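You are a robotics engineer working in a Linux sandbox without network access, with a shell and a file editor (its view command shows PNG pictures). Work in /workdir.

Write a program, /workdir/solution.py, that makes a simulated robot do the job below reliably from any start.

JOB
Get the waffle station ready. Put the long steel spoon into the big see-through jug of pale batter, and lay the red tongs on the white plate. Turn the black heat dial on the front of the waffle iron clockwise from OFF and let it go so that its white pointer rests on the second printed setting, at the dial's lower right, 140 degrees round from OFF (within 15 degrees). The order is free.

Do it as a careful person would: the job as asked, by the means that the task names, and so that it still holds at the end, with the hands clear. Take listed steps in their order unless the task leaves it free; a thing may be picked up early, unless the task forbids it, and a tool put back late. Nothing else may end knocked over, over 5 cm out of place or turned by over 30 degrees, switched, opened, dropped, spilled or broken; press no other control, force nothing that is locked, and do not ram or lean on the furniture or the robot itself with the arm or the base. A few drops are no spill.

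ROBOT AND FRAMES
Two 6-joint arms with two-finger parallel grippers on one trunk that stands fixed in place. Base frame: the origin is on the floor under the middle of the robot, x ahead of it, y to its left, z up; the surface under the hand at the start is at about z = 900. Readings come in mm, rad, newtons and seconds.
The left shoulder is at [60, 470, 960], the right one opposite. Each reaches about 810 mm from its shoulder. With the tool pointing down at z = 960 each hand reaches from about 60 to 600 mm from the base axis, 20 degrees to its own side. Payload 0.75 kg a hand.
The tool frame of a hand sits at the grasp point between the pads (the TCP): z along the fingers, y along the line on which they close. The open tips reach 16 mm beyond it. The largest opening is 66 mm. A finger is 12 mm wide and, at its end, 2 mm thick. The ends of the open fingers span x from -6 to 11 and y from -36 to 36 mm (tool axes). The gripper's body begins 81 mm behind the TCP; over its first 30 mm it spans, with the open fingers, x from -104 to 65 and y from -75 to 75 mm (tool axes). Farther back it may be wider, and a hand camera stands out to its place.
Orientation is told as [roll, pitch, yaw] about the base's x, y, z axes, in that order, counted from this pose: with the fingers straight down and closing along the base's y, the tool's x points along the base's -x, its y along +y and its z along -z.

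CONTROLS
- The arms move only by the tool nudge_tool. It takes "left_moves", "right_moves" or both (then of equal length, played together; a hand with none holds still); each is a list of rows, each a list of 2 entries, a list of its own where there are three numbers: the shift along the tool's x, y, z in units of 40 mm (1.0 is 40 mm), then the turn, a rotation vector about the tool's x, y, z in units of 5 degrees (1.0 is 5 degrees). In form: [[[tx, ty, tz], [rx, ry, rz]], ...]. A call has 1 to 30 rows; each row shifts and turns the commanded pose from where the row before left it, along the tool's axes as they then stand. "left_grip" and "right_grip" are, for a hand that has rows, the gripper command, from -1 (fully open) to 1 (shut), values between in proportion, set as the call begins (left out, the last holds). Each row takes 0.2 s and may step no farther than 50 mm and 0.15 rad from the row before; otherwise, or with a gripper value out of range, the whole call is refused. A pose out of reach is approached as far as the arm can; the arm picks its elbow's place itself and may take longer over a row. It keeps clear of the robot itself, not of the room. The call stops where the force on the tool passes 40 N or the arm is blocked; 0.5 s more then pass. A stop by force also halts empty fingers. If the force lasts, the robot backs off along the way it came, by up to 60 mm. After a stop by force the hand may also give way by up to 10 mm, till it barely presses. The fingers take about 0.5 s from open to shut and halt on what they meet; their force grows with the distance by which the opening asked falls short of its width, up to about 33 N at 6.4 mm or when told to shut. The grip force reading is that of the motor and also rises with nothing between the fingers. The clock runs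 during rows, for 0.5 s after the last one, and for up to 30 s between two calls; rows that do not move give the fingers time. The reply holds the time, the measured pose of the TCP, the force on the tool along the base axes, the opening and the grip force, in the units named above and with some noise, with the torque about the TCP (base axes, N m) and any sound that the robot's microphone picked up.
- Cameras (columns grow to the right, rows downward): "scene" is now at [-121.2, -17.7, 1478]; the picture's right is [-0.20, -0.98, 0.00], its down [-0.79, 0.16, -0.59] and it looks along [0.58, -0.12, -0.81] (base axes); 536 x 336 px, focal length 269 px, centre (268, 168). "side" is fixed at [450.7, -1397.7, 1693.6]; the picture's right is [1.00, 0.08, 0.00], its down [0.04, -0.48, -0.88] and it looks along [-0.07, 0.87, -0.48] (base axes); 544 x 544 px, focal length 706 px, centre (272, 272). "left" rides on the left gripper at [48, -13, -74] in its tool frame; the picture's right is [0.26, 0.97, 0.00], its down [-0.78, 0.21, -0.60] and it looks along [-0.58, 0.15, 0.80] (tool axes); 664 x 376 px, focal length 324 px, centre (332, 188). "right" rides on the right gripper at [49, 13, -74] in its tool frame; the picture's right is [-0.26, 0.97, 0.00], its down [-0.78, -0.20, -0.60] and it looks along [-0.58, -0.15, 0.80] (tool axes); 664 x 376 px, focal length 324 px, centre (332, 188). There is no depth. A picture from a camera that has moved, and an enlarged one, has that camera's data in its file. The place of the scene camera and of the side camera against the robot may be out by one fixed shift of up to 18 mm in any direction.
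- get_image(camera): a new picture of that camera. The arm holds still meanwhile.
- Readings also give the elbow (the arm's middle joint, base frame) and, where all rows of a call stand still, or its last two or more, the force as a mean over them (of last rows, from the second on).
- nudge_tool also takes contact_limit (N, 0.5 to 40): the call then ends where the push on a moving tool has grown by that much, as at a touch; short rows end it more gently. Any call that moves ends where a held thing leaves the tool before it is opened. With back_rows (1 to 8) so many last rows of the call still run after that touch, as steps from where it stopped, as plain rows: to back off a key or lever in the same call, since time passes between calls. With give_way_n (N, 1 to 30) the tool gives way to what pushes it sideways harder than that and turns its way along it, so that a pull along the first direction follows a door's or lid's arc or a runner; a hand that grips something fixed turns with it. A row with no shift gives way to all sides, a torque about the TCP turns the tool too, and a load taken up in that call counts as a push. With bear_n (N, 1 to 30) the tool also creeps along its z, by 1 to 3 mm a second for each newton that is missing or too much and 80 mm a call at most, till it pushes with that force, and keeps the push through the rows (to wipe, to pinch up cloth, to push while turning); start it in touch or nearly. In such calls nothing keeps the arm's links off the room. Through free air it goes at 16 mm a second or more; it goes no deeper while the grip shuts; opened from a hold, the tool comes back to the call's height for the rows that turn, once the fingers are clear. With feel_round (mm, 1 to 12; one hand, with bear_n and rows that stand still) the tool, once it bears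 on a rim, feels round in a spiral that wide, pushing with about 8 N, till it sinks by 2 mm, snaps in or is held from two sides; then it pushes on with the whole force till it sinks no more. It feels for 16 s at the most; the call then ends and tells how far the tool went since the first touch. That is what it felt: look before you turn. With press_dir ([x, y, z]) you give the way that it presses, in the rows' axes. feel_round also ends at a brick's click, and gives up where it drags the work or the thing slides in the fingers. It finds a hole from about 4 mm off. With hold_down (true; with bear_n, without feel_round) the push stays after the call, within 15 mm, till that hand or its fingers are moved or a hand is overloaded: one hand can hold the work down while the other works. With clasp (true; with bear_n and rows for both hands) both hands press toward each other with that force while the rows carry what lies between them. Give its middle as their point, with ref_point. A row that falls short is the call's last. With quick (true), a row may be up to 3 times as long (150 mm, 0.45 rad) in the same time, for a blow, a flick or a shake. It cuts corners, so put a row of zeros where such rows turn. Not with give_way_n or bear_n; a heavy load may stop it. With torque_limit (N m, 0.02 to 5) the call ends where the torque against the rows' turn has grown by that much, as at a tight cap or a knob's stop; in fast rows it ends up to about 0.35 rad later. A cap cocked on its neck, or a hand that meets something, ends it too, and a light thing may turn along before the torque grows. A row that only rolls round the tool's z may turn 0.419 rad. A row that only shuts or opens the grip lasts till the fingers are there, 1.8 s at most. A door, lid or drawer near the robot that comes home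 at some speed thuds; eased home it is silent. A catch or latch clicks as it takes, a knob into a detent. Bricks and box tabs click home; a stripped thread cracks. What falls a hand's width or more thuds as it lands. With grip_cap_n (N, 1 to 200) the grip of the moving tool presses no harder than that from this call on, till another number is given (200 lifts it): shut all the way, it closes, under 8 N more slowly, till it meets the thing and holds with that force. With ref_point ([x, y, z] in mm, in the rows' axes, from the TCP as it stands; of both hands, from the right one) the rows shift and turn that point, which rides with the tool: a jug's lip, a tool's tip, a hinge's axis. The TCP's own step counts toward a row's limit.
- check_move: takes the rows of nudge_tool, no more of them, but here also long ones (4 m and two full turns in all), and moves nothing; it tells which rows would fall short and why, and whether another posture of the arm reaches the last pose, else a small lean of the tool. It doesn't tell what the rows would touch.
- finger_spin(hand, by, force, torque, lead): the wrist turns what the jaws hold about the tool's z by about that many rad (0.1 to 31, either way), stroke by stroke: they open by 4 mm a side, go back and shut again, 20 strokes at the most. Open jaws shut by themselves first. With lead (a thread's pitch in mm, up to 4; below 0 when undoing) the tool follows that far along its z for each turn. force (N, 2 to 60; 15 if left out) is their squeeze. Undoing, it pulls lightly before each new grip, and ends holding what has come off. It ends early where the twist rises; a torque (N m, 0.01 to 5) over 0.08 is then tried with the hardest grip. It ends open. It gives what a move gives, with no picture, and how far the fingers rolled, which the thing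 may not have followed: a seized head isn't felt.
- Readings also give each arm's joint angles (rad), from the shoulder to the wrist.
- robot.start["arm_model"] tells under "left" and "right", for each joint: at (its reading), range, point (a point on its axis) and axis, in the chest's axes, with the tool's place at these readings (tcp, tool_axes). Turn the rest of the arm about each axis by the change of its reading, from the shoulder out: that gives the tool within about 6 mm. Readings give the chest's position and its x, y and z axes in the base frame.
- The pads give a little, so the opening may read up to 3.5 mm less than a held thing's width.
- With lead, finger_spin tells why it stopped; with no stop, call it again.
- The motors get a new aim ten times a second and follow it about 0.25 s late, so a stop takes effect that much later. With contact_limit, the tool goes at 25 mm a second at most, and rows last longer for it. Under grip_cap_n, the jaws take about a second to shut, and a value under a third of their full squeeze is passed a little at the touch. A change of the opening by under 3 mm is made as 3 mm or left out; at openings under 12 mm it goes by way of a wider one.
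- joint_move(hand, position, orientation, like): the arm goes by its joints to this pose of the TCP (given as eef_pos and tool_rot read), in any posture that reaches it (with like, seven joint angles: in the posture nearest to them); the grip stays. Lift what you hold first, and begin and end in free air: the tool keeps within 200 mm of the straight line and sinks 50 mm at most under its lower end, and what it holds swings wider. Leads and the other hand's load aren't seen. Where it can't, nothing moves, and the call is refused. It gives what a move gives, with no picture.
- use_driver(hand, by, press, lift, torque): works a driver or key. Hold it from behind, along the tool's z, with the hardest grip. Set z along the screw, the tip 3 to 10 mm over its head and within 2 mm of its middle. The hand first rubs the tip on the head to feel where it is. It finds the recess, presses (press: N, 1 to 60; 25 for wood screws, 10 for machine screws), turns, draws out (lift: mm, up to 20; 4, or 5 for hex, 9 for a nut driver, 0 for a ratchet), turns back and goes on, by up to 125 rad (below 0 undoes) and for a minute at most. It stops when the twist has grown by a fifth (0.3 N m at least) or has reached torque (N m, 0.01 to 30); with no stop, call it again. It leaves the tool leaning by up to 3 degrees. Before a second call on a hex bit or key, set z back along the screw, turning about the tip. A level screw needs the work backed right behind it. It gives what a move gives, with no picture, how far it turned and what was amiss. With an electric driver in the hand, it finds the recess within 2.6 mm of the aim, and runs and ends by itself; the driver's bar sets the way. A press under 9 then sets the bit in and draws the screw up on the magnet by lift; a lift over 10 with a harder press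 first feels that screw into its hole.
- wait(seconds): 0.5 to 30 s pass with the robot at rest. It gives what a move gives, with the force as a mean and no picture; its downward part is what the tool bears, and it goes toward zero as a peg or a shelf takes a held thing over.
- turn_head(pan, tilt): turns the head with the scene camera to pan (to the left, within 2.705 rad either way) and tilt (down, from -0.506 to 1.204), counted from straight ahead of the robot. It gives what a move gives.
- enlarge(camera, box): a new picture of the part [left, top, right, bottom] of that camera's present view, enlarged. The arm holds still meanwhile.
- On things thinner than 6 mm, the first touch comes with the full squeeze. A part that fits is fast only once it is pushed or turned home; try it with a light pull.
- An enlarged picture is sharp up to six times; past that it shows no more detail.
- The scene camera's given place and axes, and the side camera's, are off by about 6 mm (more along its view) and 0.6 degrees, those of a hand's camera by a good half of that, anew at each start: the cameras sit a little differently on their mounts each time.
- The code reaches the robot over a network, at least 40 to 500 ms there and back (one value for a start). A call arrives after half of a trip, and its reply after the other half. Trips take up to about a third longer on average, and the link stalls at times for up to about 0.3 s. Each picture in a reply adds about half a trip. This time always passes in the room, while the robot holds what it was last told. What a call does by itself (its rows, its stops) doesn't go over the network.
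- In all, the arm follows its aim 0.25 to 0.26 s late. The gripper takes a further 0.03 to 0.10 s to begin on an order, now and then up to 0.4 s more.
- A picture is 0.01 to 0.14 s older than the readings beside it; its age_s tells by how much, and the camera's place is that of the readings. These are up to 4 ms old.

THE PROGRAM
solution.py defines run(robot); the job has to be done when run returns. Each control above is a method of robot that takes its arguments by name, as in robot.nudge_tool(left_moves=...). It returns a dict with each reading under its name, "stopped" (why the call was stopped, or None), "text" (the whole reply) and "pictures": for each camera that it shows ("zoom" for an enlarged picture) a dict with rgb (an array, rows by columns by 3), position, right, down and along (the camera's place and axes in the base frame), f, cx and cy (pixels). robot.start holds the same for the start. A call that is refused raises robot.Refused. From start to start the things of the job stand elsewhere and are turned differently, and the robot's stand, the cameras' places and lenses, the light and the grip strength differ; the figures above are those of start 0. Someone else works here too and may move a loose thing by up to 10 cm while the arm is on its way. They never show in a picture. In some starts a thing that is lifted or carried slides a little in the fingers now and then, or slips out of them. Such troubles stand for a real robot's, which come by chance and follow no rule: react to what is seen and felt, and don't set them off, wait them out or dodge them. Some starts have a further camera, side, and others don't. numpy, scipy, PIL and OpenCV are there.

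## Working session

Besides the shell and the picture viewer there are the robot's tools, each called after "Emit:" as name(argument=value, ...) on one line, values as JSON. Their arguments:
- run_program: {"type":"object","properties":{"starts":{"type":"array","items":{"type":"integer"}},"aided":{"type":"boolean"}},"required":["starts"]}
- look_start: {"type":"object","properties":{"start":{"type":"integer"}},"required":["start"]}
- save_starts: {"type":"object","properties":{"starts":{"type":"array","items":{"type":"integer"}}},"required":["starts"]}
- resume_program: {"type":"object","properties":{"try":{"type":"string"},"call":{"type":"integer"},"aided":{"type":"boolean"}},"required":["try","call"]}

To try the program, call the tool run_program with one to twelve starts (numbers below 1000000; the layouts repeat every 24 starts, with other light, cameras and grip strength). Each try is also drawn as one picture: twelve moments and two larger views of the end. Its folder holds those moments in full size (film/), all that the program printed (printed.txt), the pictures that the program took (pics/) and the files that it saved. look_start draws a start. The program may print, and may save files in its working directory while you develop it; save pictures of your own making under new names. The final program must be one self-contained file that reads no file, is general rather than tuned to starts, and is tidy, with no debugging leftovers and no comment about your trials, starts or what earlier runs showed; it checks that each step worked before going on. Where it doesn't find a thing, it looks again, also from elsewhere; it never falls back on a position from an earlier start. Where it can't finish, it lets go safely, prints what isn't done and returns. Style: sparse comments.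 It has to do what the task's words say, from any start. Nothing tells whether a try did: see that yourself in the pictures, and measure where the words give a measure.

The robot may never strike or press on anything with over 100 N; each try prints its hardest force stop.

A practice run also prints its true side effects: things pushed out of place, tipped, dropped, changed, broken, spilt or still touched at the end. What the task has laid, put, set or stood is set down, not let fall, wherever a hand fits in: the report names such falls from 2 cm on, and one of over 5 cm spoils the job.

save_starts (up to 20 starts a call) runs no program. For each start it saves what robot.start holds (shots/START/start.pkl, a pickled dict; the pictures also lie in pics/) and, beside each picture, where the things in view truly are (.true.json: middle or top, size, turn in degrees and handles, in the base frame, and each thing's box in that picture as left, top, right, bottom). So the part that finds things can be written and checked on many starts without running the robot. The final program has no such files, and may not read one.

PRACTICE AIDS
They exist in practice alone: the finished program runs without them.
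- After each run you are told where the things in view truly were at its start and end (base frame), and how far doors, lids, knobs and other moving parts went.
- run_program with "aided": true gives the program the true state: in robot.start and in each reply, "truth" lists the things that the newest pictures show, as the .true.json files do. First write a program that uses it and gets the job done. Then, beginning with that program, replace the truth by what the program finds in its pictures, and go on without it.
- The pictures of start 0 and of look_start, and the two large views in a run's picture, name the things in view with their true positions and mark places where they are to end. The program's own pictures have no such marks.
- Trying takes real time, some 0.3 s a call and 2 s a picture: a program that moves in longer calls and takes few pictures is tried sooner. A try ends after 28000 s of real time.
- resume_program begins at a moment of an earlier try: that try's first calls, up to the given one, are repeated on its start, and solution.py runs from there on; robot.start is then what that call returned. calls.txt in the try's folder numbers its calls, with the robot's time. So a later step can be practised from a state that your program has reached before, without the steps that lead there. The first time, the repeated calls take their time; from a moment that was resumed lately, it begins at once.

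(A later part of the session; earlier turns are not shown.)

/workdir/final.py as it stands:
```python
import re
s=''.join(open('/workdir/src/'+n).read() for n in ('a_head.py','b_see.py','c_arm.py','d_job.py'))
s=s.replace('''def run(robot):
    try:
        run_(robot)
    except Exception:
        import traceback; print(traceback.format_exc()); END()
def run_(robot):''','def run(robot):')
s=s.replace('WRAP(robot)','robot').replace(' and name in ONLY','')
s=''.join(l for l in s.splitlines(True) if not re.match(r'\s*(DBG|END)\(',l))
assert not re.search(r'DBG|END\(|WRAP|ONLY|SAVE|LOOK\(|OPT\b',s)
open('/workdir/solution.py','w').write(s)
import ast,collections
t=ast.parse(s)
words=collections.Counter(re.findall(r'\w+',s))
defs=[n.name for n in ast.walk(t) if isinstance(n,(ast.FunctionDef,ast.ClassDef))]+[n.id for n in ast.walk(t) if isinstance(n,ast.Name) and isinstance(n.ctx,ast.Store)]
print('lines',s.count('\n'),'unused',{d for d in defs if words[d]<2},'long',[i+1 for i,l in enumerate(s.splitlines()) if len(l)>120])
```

Emit:
run_program(starts=[7213,7215], aided=true)

```text
start 7213: the program ran to its end; ended at 341 s after 182 calls; force stops 0; side effects: none; picture: runs/046_start7213/film.png
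truly, at the start (base frame, mm): spoon middle [326.0, 206.0, 909.0], turned 46.0 degrees; batter jug middle [554.0, 292.0, 973.0], turned -28.0 degrees; tongs middle [335.0, -37.0, 915.0], turned 25.0 degrees; side plate middle [341.0, -320.0, 910.0], turned -67.0 degrees; waffle heat dial middle [532.0, 31.0, 964.0], turned to 0.0 degrees (shut 0.0, open 210.0); blender speed dial middle [650.0, 721.0, 1066.0], turned to 0.0 degrees (shut 0.0, open 120.0)
truly, at the end (base frame, mm): spoon middle [563.0, 291.0, 993.0], turned 179.0 degrees; batter jug middle [555.0, 292.0, 973.0], turned -28.0 degrees; tongs middle [333.0, -304.0, 932.0], turned 41.0 degrees; side plate middle [341.0, -320.0, 910.0], turned -67.0 degrees; waffle heat dial middle [532.0, 31.0, 964.0], turned to 139.5 degrees (shut 0.0, open 210.0)
truly, parts that move: waffle heat dial turns from 0 (shut) to 210 (open) degrees: 0 at the start, 0 to 139.5 on the way, 139.5 at the end; blender speed dial turns from 0 (shut) to 120 (open) degrees: 0 at the start, 0 to 0 on the way, 0 at the end; top counter unit drawer slides from 0 (shut) to 475 (open) mm: 0 at the start, 0 to 0 on the way, 0 at the end; second counter unit drawer slides from 0 (shut) to 475 (open) mm: 0 at the start, 0 to 0 on the way, 0 at the end; waffle iron lid turns from 0 (shut) to 86 (open) degrees: -0 at the start, -0 to -0 on the way, -0 at the end
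                                                                                                                                                                                                                                                                                                                                                                                                                                                                                                                                                                                                                                                                                                                                                                                                                                                                                                                                                                                                                                                                                                                                                                                                                                                                                                                                                                                                                                                                                                                                                                                                                                                                                                                                                                                                                                                                                                                                                                                                                                                                                                                                                                                                                                                                                                                                                                                                                                                                                                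                                                                                                  .

start 7215: the program ran to its end; ended at 411 s after 214 calls; force stops 0; side effects: none; picture: runs/046_start7215/film.png
truly, at the start (base frame, mm): spoon middle [398.0, 242.0, 909.0], turned 167.0 degrees; batter jug middle [501.0, 421.0, 973.0], turned 101.0 degrees; tongs middle [368.0, 35.0, 915.0], turned 38.0 degrees; side plate middle [338.0, -261.0, 910.0], turned -1.0 degrees; waffle heat dial middle [532.0, 31.0, 964.0], turned to 0.0 degrees (shut 0.0, open 210.0); blender speed dial middle [650.0, 721.0, 1066.0], turned to 0.0 degrees (shut 0.0, open 120.0)
truly, at the end (base frame, mm): spoon middle [533.0, 401.0, 994.0], turned 156.0 degrees; batter jug middle [501.0, 421.0, 973.0], turned 101.0 degrees; tongs middle [318.0, -263.0, 932.0], turned 131.0 degrees; side plate middle [338.0, -261.0, 910.0], turned -1.0 degrees; waffle heat dial middle [532.0, 31.0, 964.0], turned to 137.6 degrees (shut 0.0, open 210.0)
truly, parts that move: waffle heat dial turns from 0 (shut) to 210 (open) degrees: 0 at the start, 0 to 139.5 on the way, 137.6 at the end; blender speed dial turns from 0 (shut) to 120 (open) degrees: 0 at the start, 0 to 0 on the way, 0 at the end; top counter unit drawer slides from 0 (shut) to 475 (open) mm: 0 at the start, 0 to 0 on the way, 0 at the end; second counter unit drawer slides from 0 (shut) to 475 (open) mm: 0 at the start, 0 to 0 on the way, 0 at the end; waffle iron lid turns from 0 (shut) to 86 (open) degrees: -0 at the start, -0 to -0 on the way, -0 at the end; frothing disc turns from 0 (shut) to 360 (open) degrees: 0 at the start, 0 to 0 on the way, 0 at the end; blender hood turns from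 0 (shut) to 98 (open) degrees: -0 at the start, -0 to -0 on the way, -0 at the end; pulse key slides from 0 (shut) to 2 (open) mm: -0 at the start, -0 to -0 on the way, -0 at the end
                                                                                                                                                                                                                                                                                                                                                                                                                                                                                                                                                                                                                                                                                                                                                                                                                                                                                                                                                                                                                                                                                                                                                                                                                                                                                                                                                                                                                                                                                                                                                                                                                                                                                                                                                                                                                                                                                                                                                                                                                                                                                                                                                                                                                                                                                                        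                                                                                                                                                                                                                                                                                          .
```

```bash
cd /workdir && cp final_043.py solution.py; for d in runs/046_*; do echo $d; grep "Trouble\|plan \|Not done\|shaft\|thud" $d/printed.txt | cut -c1-150; done
```

```text
runs/046_start7213
 shaft 0.19 [534.8 293.4 900. ][  0.   0. -28.]
 plan tongs right 0 0.93 1.00 [ 345.8 -324.5  914. ][ 0.  0. 45.]
Trouble: the tongs cannot be seen under the hand
 shaft 0.20 [534.8 293.3 900. ][  0.   0. -28.]
 plan tongs right 40 0.70 0.80 [ 345.9 -324.4  914. ][  -0.   -0. -120.]
Trouble: the hold on the tongs is doubtful
 shaft 0.20 [534.8 293.5 900. ][  0.   0. -28.]
 plan tongs right 20 0.82 0.90 [ 345.8 -324.3  914. ][ 0.  0. 45.]
 shaft 0.19 [534.8 293.4 900. ][  0.   0. -28.]
 shaft 0.20 [534.8 293.4 900. ][  0.   0. -28.]
 plan spoon left 1 0.94 0.99 [557.3 285.2 988.2][-89.7  15.8 135.6]
 shaft 0.16 [534.8 293.2 900. ][  0.   0. -28.]
Trouble: the hold on the spoon is doubtful
 shaft 0.20 [534.8 293.4 900. ][  0.   0. -28.]
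 plan spoon left 1 0.82 0.87 [557.3 285.2 988.2][-89.7  15.8 135.6]
 shaft 0.16 [534.8 293.2 900. ][  0.   0. -28.]
 shaft 0.18 [534.8 293.3 900. ][  0.   0. -28.]
 shaft 0.17 [536.6 292.9 900. ][  0.   0. -28.]
 shaft 0.63 [535.7 293.4 900. ][  0.   0. -28.]
runs/046_start7215
 shaft 0.15 [515.7 409.6 900. ][  0.   0. 102.]
 plan tongs right 40 0.58 0.80 [ 347.9 -251.7  914. ][  0.   0. 135.]
Trouble: the hold on the tongs is doubtful
 shaft 0.13 [515.9 409.3 900. ][  0.   0. 100.]
 plan tongs right 20 0.73 0.90 [ 347.9 -251.7  914. ][  0.   0. 135.]
 shaft 0.12 [516.1 409.  900. ][  0.   0. 100.]
Trouble: the left arm was stopped: stopped in row 3 (left hand): the held thing left the tool; the commanded pose is now the measured one
 shaft 0.12 [515.8 409.5 900. ][  0.   0. 102.]
 shaft 0.13 [515.5 409.6 900. ][  0.   0. 102.]
 plan spoon left 1 -0.89 -0.89 [539.1 405.4 988.2][-94.6   8.3 143. ]
 plan spoon left 3 0.93 1.00 [409.3 250.  900. ][0. 0. 0.]
Trouble: the fingers found no proper hold
 shaft 0.13 [515.9 409.5 900. ][  0.   0. 100.]
 plan spoon left 1 -2.33 -2.33 [539.5 405.3 988.2][-94.6   8.3 143. ]
 plan spoon left 3 0.87 0.88 [409.3 200.  900. ][0. 0. 0.]
Trouble: the hold on the spoon is doubtful
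 shaft 0.12 [515.5 409.5 900. ][  0.   0. 102.]
 plan spoon left 1 0.92 0.99 [539.1 405.3 988.2][-94.6   8.3 143. ]
 shaft 0.14 [515.9 409.3 900. ][  0.   0. 100.]
 shaft 0.13 [516.1 409.1 900. ][  0.   0. 100.]
 shaft 0.57 [519.  410.8 900. ][  0.   0. 102.]
 shaft 0.85 [516.5 409.3 900. ][  0.   0. 100.]
```

```bash
cd /workdir && python3 final.py && cp solution.py final_047.py && rm -rf src_047 && cp -r src src_047 && md5sum solution.py final_043.py && wc -l solution.py && python3 -m py_compile solution.py && ls
```

```text
lines 1373 unused {'run'} long []
b5ea03d9878f688a067912435659178f  solution.py
63a1579bfc932c67c4e38ad7316ab42c  final_043.py
1373 solution.py
__pycache__
build.sh
cand.py
data.py
dial.sh
dv.py
e1.py
e10.py
e11.py
e2.py
e3.py
e4.py
e5.py
e6.py
e7.py
e8.py
e9.py
ed.py
final.py
final_034.py
final_037.py
final_039.py
final_041.py
final_043.py
final_047.py
fing.npy
griptest.py
h1.py
h2.py
j1.py
j2.pkl
j2.py
j3.py
j4.py
j5.py
j6.py
jugs.pkl
log.sh
mc.py
mc2.py
mc3.py
mont.py
mount.npy
near.pkl
panel_avg.npy
pics
runs
shots
solution.py
src
src_031
src_034
src_037
src_039
src_041
src_043
src_047
src_old
start0
sum.sh
t1.py
t10.py
t11.py
t12.py
t13.py
t14.py
t15.py
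t16.py
t17.py
t18.py
t19.py
t2.py
t20.py
t21.py
t22.py
t23.py
t24.py
t25.py
t26.py
t27.py
t28.py
t29.py
t3.py
t30.py
t31.py
t32.py
t33.py
t34.py
t35.py
t36.py
t37.py
t38.py
t39.py
t4.py
t40.py
t41.py
t5.py
t6.py
t7.py
t8.py
t9.py
v
```

Emit:
run_program(starts=[9600,9601,9602,9603,9604,9605,9606,9607,9608,9609,9610,9611])

```text
start 9600: the program ran to its end; ended at 180 s after 107 calls; force stops 0; side effects: none; picture: runs/047_start9600/film.png
truly, at the start (base frame, mm): spoon middle [264.0, 119.0, 909.0], turned -73.0 degrees; batter jug middle [548.0, 168.0, 973.0], turned -60.0 degrees; tongs middle [415.0, -139.0, 915.0], turned -65.0 degrees; side plate middle [435.0, -506.0, 910.0], turned -44.0 degrees; waffle heat dial middle [532.0, -19.0, 964.0], turned to 0.0 degrees (shut 0.0, open 210.0); blender speed dial middle [650.0, 671.0, 1066.0], turned to 0.0 degrees (shut 0.0, open 120.0)
truly, at the end (base frame, mm): spoon middle [571.0, 167.0, 993.0], turned 148.0 degrees; batter jug middle [558.0, 167.0, 973.0], turned -58.0 degrees; tongs middle [444.0, -516.0, 932.0], turned -133.0 degrees; side plate middle [435.0, -506.0, 910.0], turned -44.0 degrees; waffle heat dial middle [532.0, -19.0, 964.0], turned to 139.1 degrees (shut 0.0, open 210.0); blender speed dial middle [650.0, 671.0, 1066.0], turned to 0.0 degrees (shut 0.0, open 120.0)
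truly, parts that move: waffle heat dial turns from 0 (shut) to 210 (open) degrees: 0 at the start, 0 to 139.1 on the way, 139.1 at the end; blender speed dial turns from 0 (shut) to 120 (open) degrees: 0 at the start, 0 to 0 on the way, 0 at the end; top counter unit drawer slides from 0 (shut) to 475 (open) mm: 0 at the start, 0 to 0 on the way, 0 at the end; waffle iron lid turns from 0 (shut) to 86 (open) degrees: -0 at the start, -0 to -0 on the way, -0 at the end; second counter unit drawer slides from 0 (shut) to 475 (open) mm: 0 at the start, 0 to 0 on the way, 0 at the end; third counter unit drawer slides from 0 (shut) to 475 (open) mm: 0 at the start, 0 to 0 on the way, 0 at the end

start 9601: the program ran to its end; ended at 183 s after 105 calls; force stops 0; side effects: none; picture: runs/047_start9601/film.png
truly, at the start (base frame, mm): spoon middle [390.0, 195.0, 909.0], turned 66.0 degrees; batter jug middle [592.0, 273.0, 973.0], turned 17.0 degrees; tongs middle [300.0, -151.0, 915.0], turned -123.0 degrees; side plate middle [361.0, -463.0, 910.0], turned -11.0 degrees; waffle heat dial middle [532.0, 31.0, 964.0], turned to 0.0 degrees (shut 0.0, open 210.0); blender speed dial middle [650.0, 721.0, 1066.0], turned to 0.0 degrees (shut 0.0, open 120.0)
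truly, at the end (base frame, mm): spoon middle [599.0, 250.0, 993.0], turned 160.0 degrees; batter jug middle [592.0, 269.0, 973.0], turned 16.0 degrees; tongs middle [369.0, -476.0, 932.0], turned -132.0 degrees; side plate middle [361.0, -463.0, 910.0], turned -11.0 degrees; waffle heat dial middle [532.0, 31.0, 964.0], turned to 139.2 degrees (shut 0.0, open 210.0)
truly, parts that move: waffle heat dial turns from 0 (shut) to 210 (open) degrees: 0 at the start, 0 to 140.2 on the way, 139.2 at the end; blender speed dial turns from 0 (shut) to 120 (open) degrees: 0 at the start, 0 to 0 on the way, 0 at the end; top counter unit drawer slides from 0 (shut) to 475 (open) mm: 0 at the start, 0 to 0 on the way, 0 at the end; second counter unit drawer slides from 0 (shut) to 475 (open) mm: 0 at the start, 0 to 0 on the way, 0 at the end; waffle iron lid turns from 0 (shut) to 86 (open) degrees: -0 at the start, -0 to -0 on the way, -0 at the end

start 9602: the program ran to its end; ended at 327 s after 161 calls; force stops 0; side effects: none; picture: runs/047_start9602/film.png
truly, at the start (base frame, mm): spoon middle [500.0, 376.0, 909.0], turned 83.0 degrees; batter jug middle [630.0, 392.0, 973.0], turned -162.0 degrees; tongs middle [457.0, 38.0, 915.0], turned -69.0 degrees; side plate middle [369.0, -269.0, 910.0], turned 57.0 degrees; waffle heat dial middle [582.0, 81.0, 964.0], turned to 0.0 degrees (shut 0.0, open 210.0)
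truly, at the end (base frame, mm): spoon middle [672.0, 388.0, 994.0], turned 170.0 degrees; batter jug middle [630.0, 392.0, 973.0], turned -162.0 degrees; tongs middle [379.0, -279.0, 932.0], turned -119.0 degrees; side plate middle [369.0, -269.0, 910.0], turned 57.0 degrees; waffle heat dial middle [582.0, 81.0, 964.0], turned to 137.9 degrees (shut 0.0, open 210.0)
truly, parts that move: waffle heat dial turns from 0 (shut) to 210 (open) degrees: 0 at the start, 0 to 140 on the way, 137.9 at the end; top counter unit drawer slides from 0 (shut) to 475 (open) mm: 0 at the start, 0 to 0 on the way, 0 at the end; waffle iron lid turns from 0 (shut) to 86 (open) degrees: -0 at the start, -0 to -0 on the way, -0 at the end; second counter unit drawer slides from 0 (shut) to 475 (open) mm: 0 at the start, 0 to 0 on the way, 0 at the end; third counter unit drawer slides from 0 (shut) to 475 (open) mm: 0 at the start, 0 to 0 on the way, 0 at the end; blender speed dial turns from 0 (shut) to 120 (open) degrees: 0 at the start, 0 to 0 on the way, 0 at the end; frothing disc turns from 0 (shut) to 360 (open) degrees: 0 at the start, 0 to 0 on the way, 0 at the end; right counter cupboard door turns from 0 (shut) to 108 (open) degrees: 0 at the start, 0 to 0 on the way, 0 at the end
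Trouble: the fingers found no proper hold

start 9603: the program ran to its end; ended at 236 s after 108 calls; force stops 0; side effects: none; picture: runs/047_start9603/film.png
truly, at the start (base frame, mm): spoon middle [346.0, 366.0, 909.0], turned 101.0 degrees; batter jug middle [550.0, 303.0, 973.0], turned 93.0 degrees; tongs middle [380.0, -11.0, 915.0], turned -63.0 degrees; side plate middle [337.0, -298.0, 910.0], turned 87.0 degrees; waffle heat dial middle [532.0, 31.0, 964.0], turned to 0.0 degrees (shut 0.0, open 210.0); blender speed dial middle [650.0, 721.0, 1066.0], turned to 0.0 degrees (shut 0.0, open 120.0)
truly, at the end (base frame, mm): spoon middle [562.0, 284.0, 987.0], turned 161.0 degrees; batter jug middle [551.0, 303.0, 973.0], turned 93.0 degrees; tongs middle [343.0, -304.0, 932.0], turned -140.0 degrees; side plate middle [337.0, -298.0, 910.0], turned 87.0 degrees; waffle heat dial middle [532.0, 31.0, 964.0], turned to 139.0 degrees (shut 0.0, open 210.0)
truly, parts that move: waffle heat dial turns from 0 (shut) to 210 (open) degrees: 0 at the start, 0 to 139.8 on the way, 139 at the end; blender speed dial turns from 0 (shut) to 120 (open) degrees: 0 at the start, 0 to 0 on the way, 0 at the end; top counter unit drawer slides from 0 (shut) to 475 (open) mm: 0 at the start, 0 to 0 on the way, 0 at the end; waffle iron lid turns from 0 (shut) to 86 (open) degrees: -0 at the start, -0 to -0 on the way, -0 at the end; second counter unit drawer slides from 0 (shut) to 475 (open) mm: 0 at the start, 0 to 0 on the way, 0 at the end; right counter cupboard door turns from 0 (shut) to 108 (open) degrees: 0 at the start, 0 to 0 on the way, 0 at the end

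start 9604: the program ran to its end; ended at 231 s after 113 calls; force stops 0; side effects: none; picture: runs/047_start9604/film.png
truly, at the start (base frame, mm): spoon middle [292.0, 230.0, 909.0], turned -26.0 degrees; batter jug middle [533.0, 183.0, 973.0], turned 178.0 degrees; tongs middle [355.0, -84.0, 915.0], turned -43.0 degrees; side plate middle [385.0, -463.0, 910.0], turned 122.0 degrees; waffle heat dial middle [532.0, -19.0, 964.0], turned to 0.0 degrees (shut 0.0, open 210.0); blender speed dial middle [650.0, 671.0, 1066.0], turned to 0.0 degrees (shut 0.0, open 120.0)
truly, at the end (base frame, mm): spoon middle [575.0, 180.0, 994.0], turned 133.0 degrees; batter jug middle [533.0, 183.0, 973.0], turned 179.0 degrees; tongs middle [394.0, -473.0, 932.0], turned -134.0 degrees; side plate middle [385.0, -463.0, 910.0], turned 122.0 degrees; waffle heat dial middle [532.0, -19.0, 964.0], turned to 139.3 degrees (shut 0.0, open 210.0); blender speed dial middle [650.0, 671.0, 1066.0], turned to 0.0 degrees (shut 0.0, open 120.0)
truly, parts that move: waffle heat dial turns from 0 (shut) to 210 (open) degrees: 0 at the start, 0 to 139.3 on the way, 139.3 at the end; blender speed dial turns from 0 (shut) to 120 (open) degrees: 0 at the start, 0 to 0 on the way, 0 at the end; top counter unit drawer slides from 0 (shut) to 475 (open) mm: 0 at the start, 0 to 0 on the way, 0 at the end; waffle iron lid turns from 0 (shut) to 86 (open) degrees: -0 at the start, -0 to -0 on the way, -0 at the end; second counter unit drawer slides from 0 (shut) to 475 (open) mm: 0 at the start, 0 to 0 on the way, 0 at the end; right counter cupboard door turns from 0 (shut) to 108 (open) degrees: 0 at the start, 0 to 0 on the way, 0 at the end

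start 9605: the program ran to its end; ended at 204 s after 105 calls; force stops 0; side effects: none; picture: runs/047_start9605/film.png
truly, at the start (base frame, mm): spoon middle [333.0, 164.0, 909.0], turned -179.0 degrees; batter jug middle [517.0, 303.0, 973.0], turned -163.0 degrees; tongs middle [339.0, -90.0, 915.0], turned -61.0 degrees; side plate middle [445.0, -447.0, 910.0], turned -4.0 degrees; waffle heat dial middle [532.0, 31.0, 964.0], turned to 0.0 degrees (shut 0.0, open 210.0); blender speed dial middle [650.0, 721.0, 1066.0], turned to 0.0 degrees (shut 0.0, open 120.0)
truly, at the end (base frame, mm): spoon middle [554.0, 299.0, 992.0], turned 150.0 degrees; batter jug middle [518.0, 303.0, 973.0], turned -163.0 degrees; tongs middle [454.0, -455.0, 932.0], turned -128.0 degrees; side plate middle [445.0, -447.0, 910.0], turned -4.0 degrees; waffle heat dial middle [532.0, 31.0, 964.0], turned to 140.2 degrees (shut 0.0, open 210.0)
truly, parts that move: waffle heat dial turns from 0 (shut) to 210 (open) degrees: 0 at the start, 0 to 140.5 on the way, 140.2 at the end; blender speed dial turns from 0 (shut) to 120 (open) degrees: 0 at the start, 0 to 0 on the way, 0 at the end; top counter unit drawer slides from 0 (shut) to 475 (open) mm: 0 at the start, 0 to 0 on the way, 0 at the end; waffle iron lid turns from 0 (shut) to 86 (open) degrees: -0 at the start, -0 to -0 on the way, -0 at the end; second counter unit drawer slides from 0 (shut) to 475 (open) mm: 0 at the start, 0 to 0 on the way, 0 at the end

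start 9606: the program ran to its end; ended at 245 s after 137 calls; force stops 1, the hardest at 40 N; side effects: none; picture: runs/047_start9606/film.png
truly, at the start (base frame, mm): spoon middle [353.0, 300.0, 909.0], turned 173.0 degrees; batter jug middle [581.0, 199.0, 973.0], turned -157.0 degrees; tongs middle [318.0, -43.0, 912.0], turned -21.0 degrees; side plate middle [363.0, -298.0, 910.0], turned -24.0 degrees; waffle heat dial middle [532.0, -19.0, 964.0], turned to 0.0 degrees (shut 0.0, open 210.0); blender speed dial middle [650.0, 671.0, 1066.0], turned to 0.0 degrees (shut 0.0, open 120.0)
truly, at the end (base frame, mm): spoon middle [621.0, 191.0, 994.0], turned 142.0 degrees; batter jug middle [582.0, 198.0, 973.0], turned -157.0 degrees; tongs middle [350.0, -279.0, 932.0], turned 30.0 degrees; side plate middle [363.0, -298.0, 910.0], turned -24.0 degrees; waffle heat dial middle [532.0, -19.0, 964.0], turned to 144.1 degrees (shut 0.0, open 210.0); blender speed dial middle [650.0, 671.0, 1066.0], turned to 0.0 degrees (shut 0.0, open 120.0)
truly, parts that move: waffle heat dial turns from 0 (shut) to 210 (open) degrees: 0 at the start, 0 to 144.1 on the way, 144.1 at the end; blender speed dial turns from 0 (shut) to 120 (open) degrees: 0 at the start, 0 to 0 on the way, 0 at the end; top counter unit drawer slides from 0 (shut) to 475 (open) mm: 0 at the start, 0 to 0 on the way, 0 at the end; second counter unit drawer slides from 0 (shut) to 475 (open) mm: 0 at the start, 0 to 0 on the way, 0 at the end; waffle iron lid turns from 0 (shut) to 86 (open) degrees: -0 at the start, -0 to -0 on the way, -0 at the end; right counter cupboard door turns from 0 (shut) to 108 (open) degrees: 0 at the start, 0 to 0 on the way,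 0 at the end
Trouble: the left arm was stopped: stopped in row 3 (left hand): the force on the tool passed its limit at 40 N (the readings are from after the stop); the commanded pose is now the measured one

start 9607: the program ran to its end; ended at 185 s after 103 calls; force stops 0; side effects: none; picture: runs/047_start9607/film.png
truly, at the start (base frame, mm): spoon middle [305.0, 378.0, 909.0], turned 71.0 degrees; batter jug middle [583.0, 437.0, 973.0], turned -43.0 degrees; tongs middle [386.0, 177.0, 915.0], turned -12.0 degrees; side plate middle [384.0, -67.0, 910.0], turned -157.0 degrees; waffle heat dial middle [532.0, 31.0, 964.0], turned to 0.0 degrees (shut 0.0, open 210.0)
truly, at the end (base frame, mm): spoon middle [594.0, 435.0, 992.0], turned 175.0 degrees; batter jug middle [584.0, 436.0, 973.0], turned -43.0 degrees; tongs middle [406.0, -63.0, 932.0], turned -64.0 degrees; side plate middle [384.0, -67.0, 910.0], turned -158.0 degrees; waffle heat dial middle [532.0, 31.0, 964.0], turned to 142.2 degrees (shut 0.0, open 210.0)
truly, parts that move: waffle heat dial turns from 0 (shut) to 210 (open) degrees: 0 at the start, 0 to 142.2 on the way, 142.2 at the end; top counter unit drawer slides from 0 (shut) to 475 (open) mm: 0 at the start, 0 to 0 on the way, 0 at the end; waffle iron lid turns from 0 (shut) to 86 (open) degrees: -0 at the start, -0 to -0 on the way, -0 at the end; second counter unit drawer slides from 0 (shut) to 475 (open) mm: 0 at the start, 0 to 0 on the way, 0 at the end; blender speed dial turns from 0 (shut) to 120 (open) degrees: 0 at the start, 0 to 0 on the way, 0 at the end; frothing disc turns from 0 (shut) to 360 (open) degrees: 0 at the start, 0 to 0 on the way, 0 at the end; blender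 hood turns from 0 (shut) to 98 (open) degrees: -0 at the start, -0 to -0 on the way, -0 at the end; right counter cupboard door turns from 0 (shut) to 108 (open) degrees: 0 at the start, 0 to 0 on the way, 0 at the end

start 9608: the program ran to its end; ended at 183 s after 108 calls; force stops 0; side effects: none; picture: runs/047_start9608/film.png
truly, at the start (base frame, mm): spoon middle [326.0, 217.0, 909.0], turned 89.0 degrees; batter jug middle [593.0, 244.0, 973.0], turned -175.0 degrees; tongs middle [363.0, -196.0, 915.0], turned -124.0 degrees; side plate middle [362.0, -484.0, 910.0], turned -22.0 degrees; waffle heat dial middle [582.0, -19.0, 964.0], turned to 0.0 degrees (shut 0.0, open 210.0)
truly, at the end (base frame, mm): spoon middle [624.0, 236.0, 990.0], turned 156.0 degrees; batter jug middle [593.0, 243.0, 973.0], turned -175.0 degrees; tongs middle [384.0, -483.0, 932.0], turned -119.0 degrees; side plate middle [362.0, -484.0, 910.0], turned -22.0 degrees; waffle heat dial middle [582.0, -19.0, 964.0], turned to 140.9 degrees (shut 0.0, open 210.0)
truly, parts that move: waffle heat dial turns from 0 (shut) to 210 (open) degrees: 0 at the start, 0 to 140.9 on the way, 140.9 at the end; top counter unit drawer slides from 0 (shut) to 475 (open) mm: 0 at the start, 0 to 0 on the way, 0 at the end; second counter unit drawer slides from 0 (shut) to 475 (open) mm: 0 at the start, 0 to 0 on the way, 0 at the end; waffle iron lid turns from 0 (shut) to 86 (open) degrees: -0 at the start, -0 to -0 on the way, -0 at the end; blender speed dial turns from 0 (shut) to 120 (open) degrees: 0 at the start, 0 to 0 on the way, 0 at the end

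start 9609: the program ran to its end; ended at 267 s after 133 calls; force stops 0; side effects: none; picture: runs/047_start9609/film.png
truly, at the start (base frame, mm): spoon middle [296.0, 382.0, 909.0], turned 71.0 degrees; batter jug middle [526.0, 519.0, 973.0], turned 95.0 degrees; tongs middle [362.0, 78.0, 915.0], turned 114.0 degrees; side plate middle [326.0, -302.0, 910.0], turned 61.0 degrees; waffle heat dial middle [532.0, 81.0, 964.0], turned to 0.0 degrees (shut 0.0, open 210.0)
truly, at the end (base frame, mm): spoon middle [546.0, 500.0, 990.0], turned -171.0 degrees; batter jug middle [527.0, 519.0, 973.0], turned 95.0 degrees; tongs middle [308.0, -292.0, 932.0], turned 60.0 degrees; side plate middle [326.0, -302.0, 910.0], turned 61.0 degrees; waffle heat dial middle [532.0, 81.0, 964.0], turned to 141.6 degrees (shut 0.0, open 210.0)
truly, parts that move: waffle heat dial turns from 0 (shut) to 210 (open) degrees: 0 at the start, 0 to 141.8 on the way, 141.6 at the end; top counter unit drawer slides from 0 (shut) to 475 (open) mm: 0 at the start, 0 to 0 on the way, 0 at the end; waffle iron lid turns from 0 (shut) to 86 (open) degrees: -0 at the start, -0 to -0 on the way, -0 at the end; second counter unit drawer slides from 0 (shut) to 475 (open) mm: 0 at the start, 0 to 0 on the way, 0 at the end; blender speed dial turns from 0 (shut) to 120 (open) degrees: 0 at the start, 0 to 0 on the way, 0 at the end; frothing disc turns from 0 (shut) to 360 (open) degrees: 0 at the start, 0 to 0 on the way, 0 at the end; blender hood turns from 0 (shut) to 98 (open) degrees: -0 at the start, -0 to -0 on the way, -0 at the end; right counter cupboard door turns from 0 (shut) to 108 (open) degrees: 0 at the start, 0 to 0 on the way, 0 at the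 end

start 9610: the program ran to its end; ended at 195 s after 104 calls; force stops 0; side effects: none; picture: runs/047_start9610/film.png
truly, at the start (base frame, mm): spoon middle [288.0, 410.0, 909.0], turned -167.0 degrees; batter jug middle [578.0, 279.0, 973.0], turned 162.0 degrees; tongs middle [335.0, -34.0, 915.0], turned 172.0 degrees; side plate middle [333.0, -311.0, 910.0], turned -179.0 degrees; waffle heat dial middle [532.0, 31.0, 964.0], turned to 0.0 degrees (shut 0.0, open 210.0); blender speed dial middle [650.0, 721.0, 1066.0], turned to 0.0 degrees (shut 0.0, open 120.0)
truly, at the end (base frame, mm): spoon middle [610.0, 270.0, 989.0], turned 167.0 degrees; batter jug middle [578.0, 278.0, 973.0], turned 163.0 degrees; tongs middle [302.0, -315.0, 932.0], turned 59.0 degrees; side plate middle [333.0, -311.0, 910.0], turned -179.0 degrees; waffle heat dial middle [532.0, 31.0, 964.0], turned to 132.3 degrees (shut 0.0, open 210.0)
truly, parts that move: waffle heat dial turns from 0 (shut) to 210 (open) degrees: 0 at the start, 0 to 137.8 on the way, 132.3 at the end; blender speed dial turns from 0 (shut) to 120 (open) degrees: 0 at the start, 0 to 0 on the way, 0 at the end; top counter unit drawer slides from 0 (shut) to 475 (open) mm: 0 at the start, 0 to 0 on the way, 0 at the end; second counter unit drawer slides from 0 (shut) to 475 (open) mm: 0 at the start, 0 to 0 on the way, 0 at the end; waffle iron lid turns from 0 (shut) to 86 (open) degrees: -0 at the start, -0 to -0 on the way, -0 at the end; right counter cupboard door turns from 0 (shut) to 108 (open) degrees: 0 at the start, 0 to 0 on the way, 0 at the end

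start 9611: the program ran to its end; ended at 466 s after 220 calls; force stops 1, the hardest at 40 N; side effects: none; picture: runs/047_start9611/film.png
truly, at the start (base frame, mm): spoon middle [309.0, 410.0, 909.0], turned -44.0 degrees; batter jug middle [495.0, 332.0, 973.0], turned 162.0 degrees; tongs middle [317.0, 155.0, 915.0], turned 76.0 degrees; side plate middle [386.0, -200.0, 910.0], turned 30.0 degrees; waffle heat dial middle [532.0, 81.0, 964.0], turned to 0.0 degrees (shut 0.0, open 210.0)
truly, at the end (base frame, mm): spoon middle [534.0, 321.0, 992.0], turned 158.0 degrees; batter jug middle [495.0, 332.0, 973.0], turned 161.0 degrees; tongs middle [380.0, -209.0, 932.0], turned 147.0 degrees; side plate middle [386.0, -200.0, 910.0], turned 30.0 degrees; waffle heat dial middle [532.0, 81.0, 964.0], turned to 139.8 degrees (shut 0.0, open 210.0)
truly, parts that move: waffle heat dial turns from 0 (shut) to 210 (open) degrees: 0 at the start, 0 to 140 on the way, 139.8 at the end; top counter unit drawer slides from 0 (shut) to 475 (open) mm: 0 at the start, 0 to 0 on the way, 0 at the end; second counter unit drawer slides from 0 (shut) to 475 (open) mm: 0 at the start, 0 to 0 on the way, 0 at the end; waffle iron lid turns from 0 (shut) to 86 (open) degrees: -0 at the start, -0 to -0 on the way, -0 at the end; blender speed dial turns from 0 (shut) to 120 (open) degrees: 0 at the start, 0 to 0 on the way, 0 at the end; right counter cupboard door turns from 0 (shut) to 108 (open) degrees: 0 at the start, 0 to 0 on the way, 0 at the end
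Trouble: the plate can no longer be seen
Trouble: the spoon slipped out of the fingers
```

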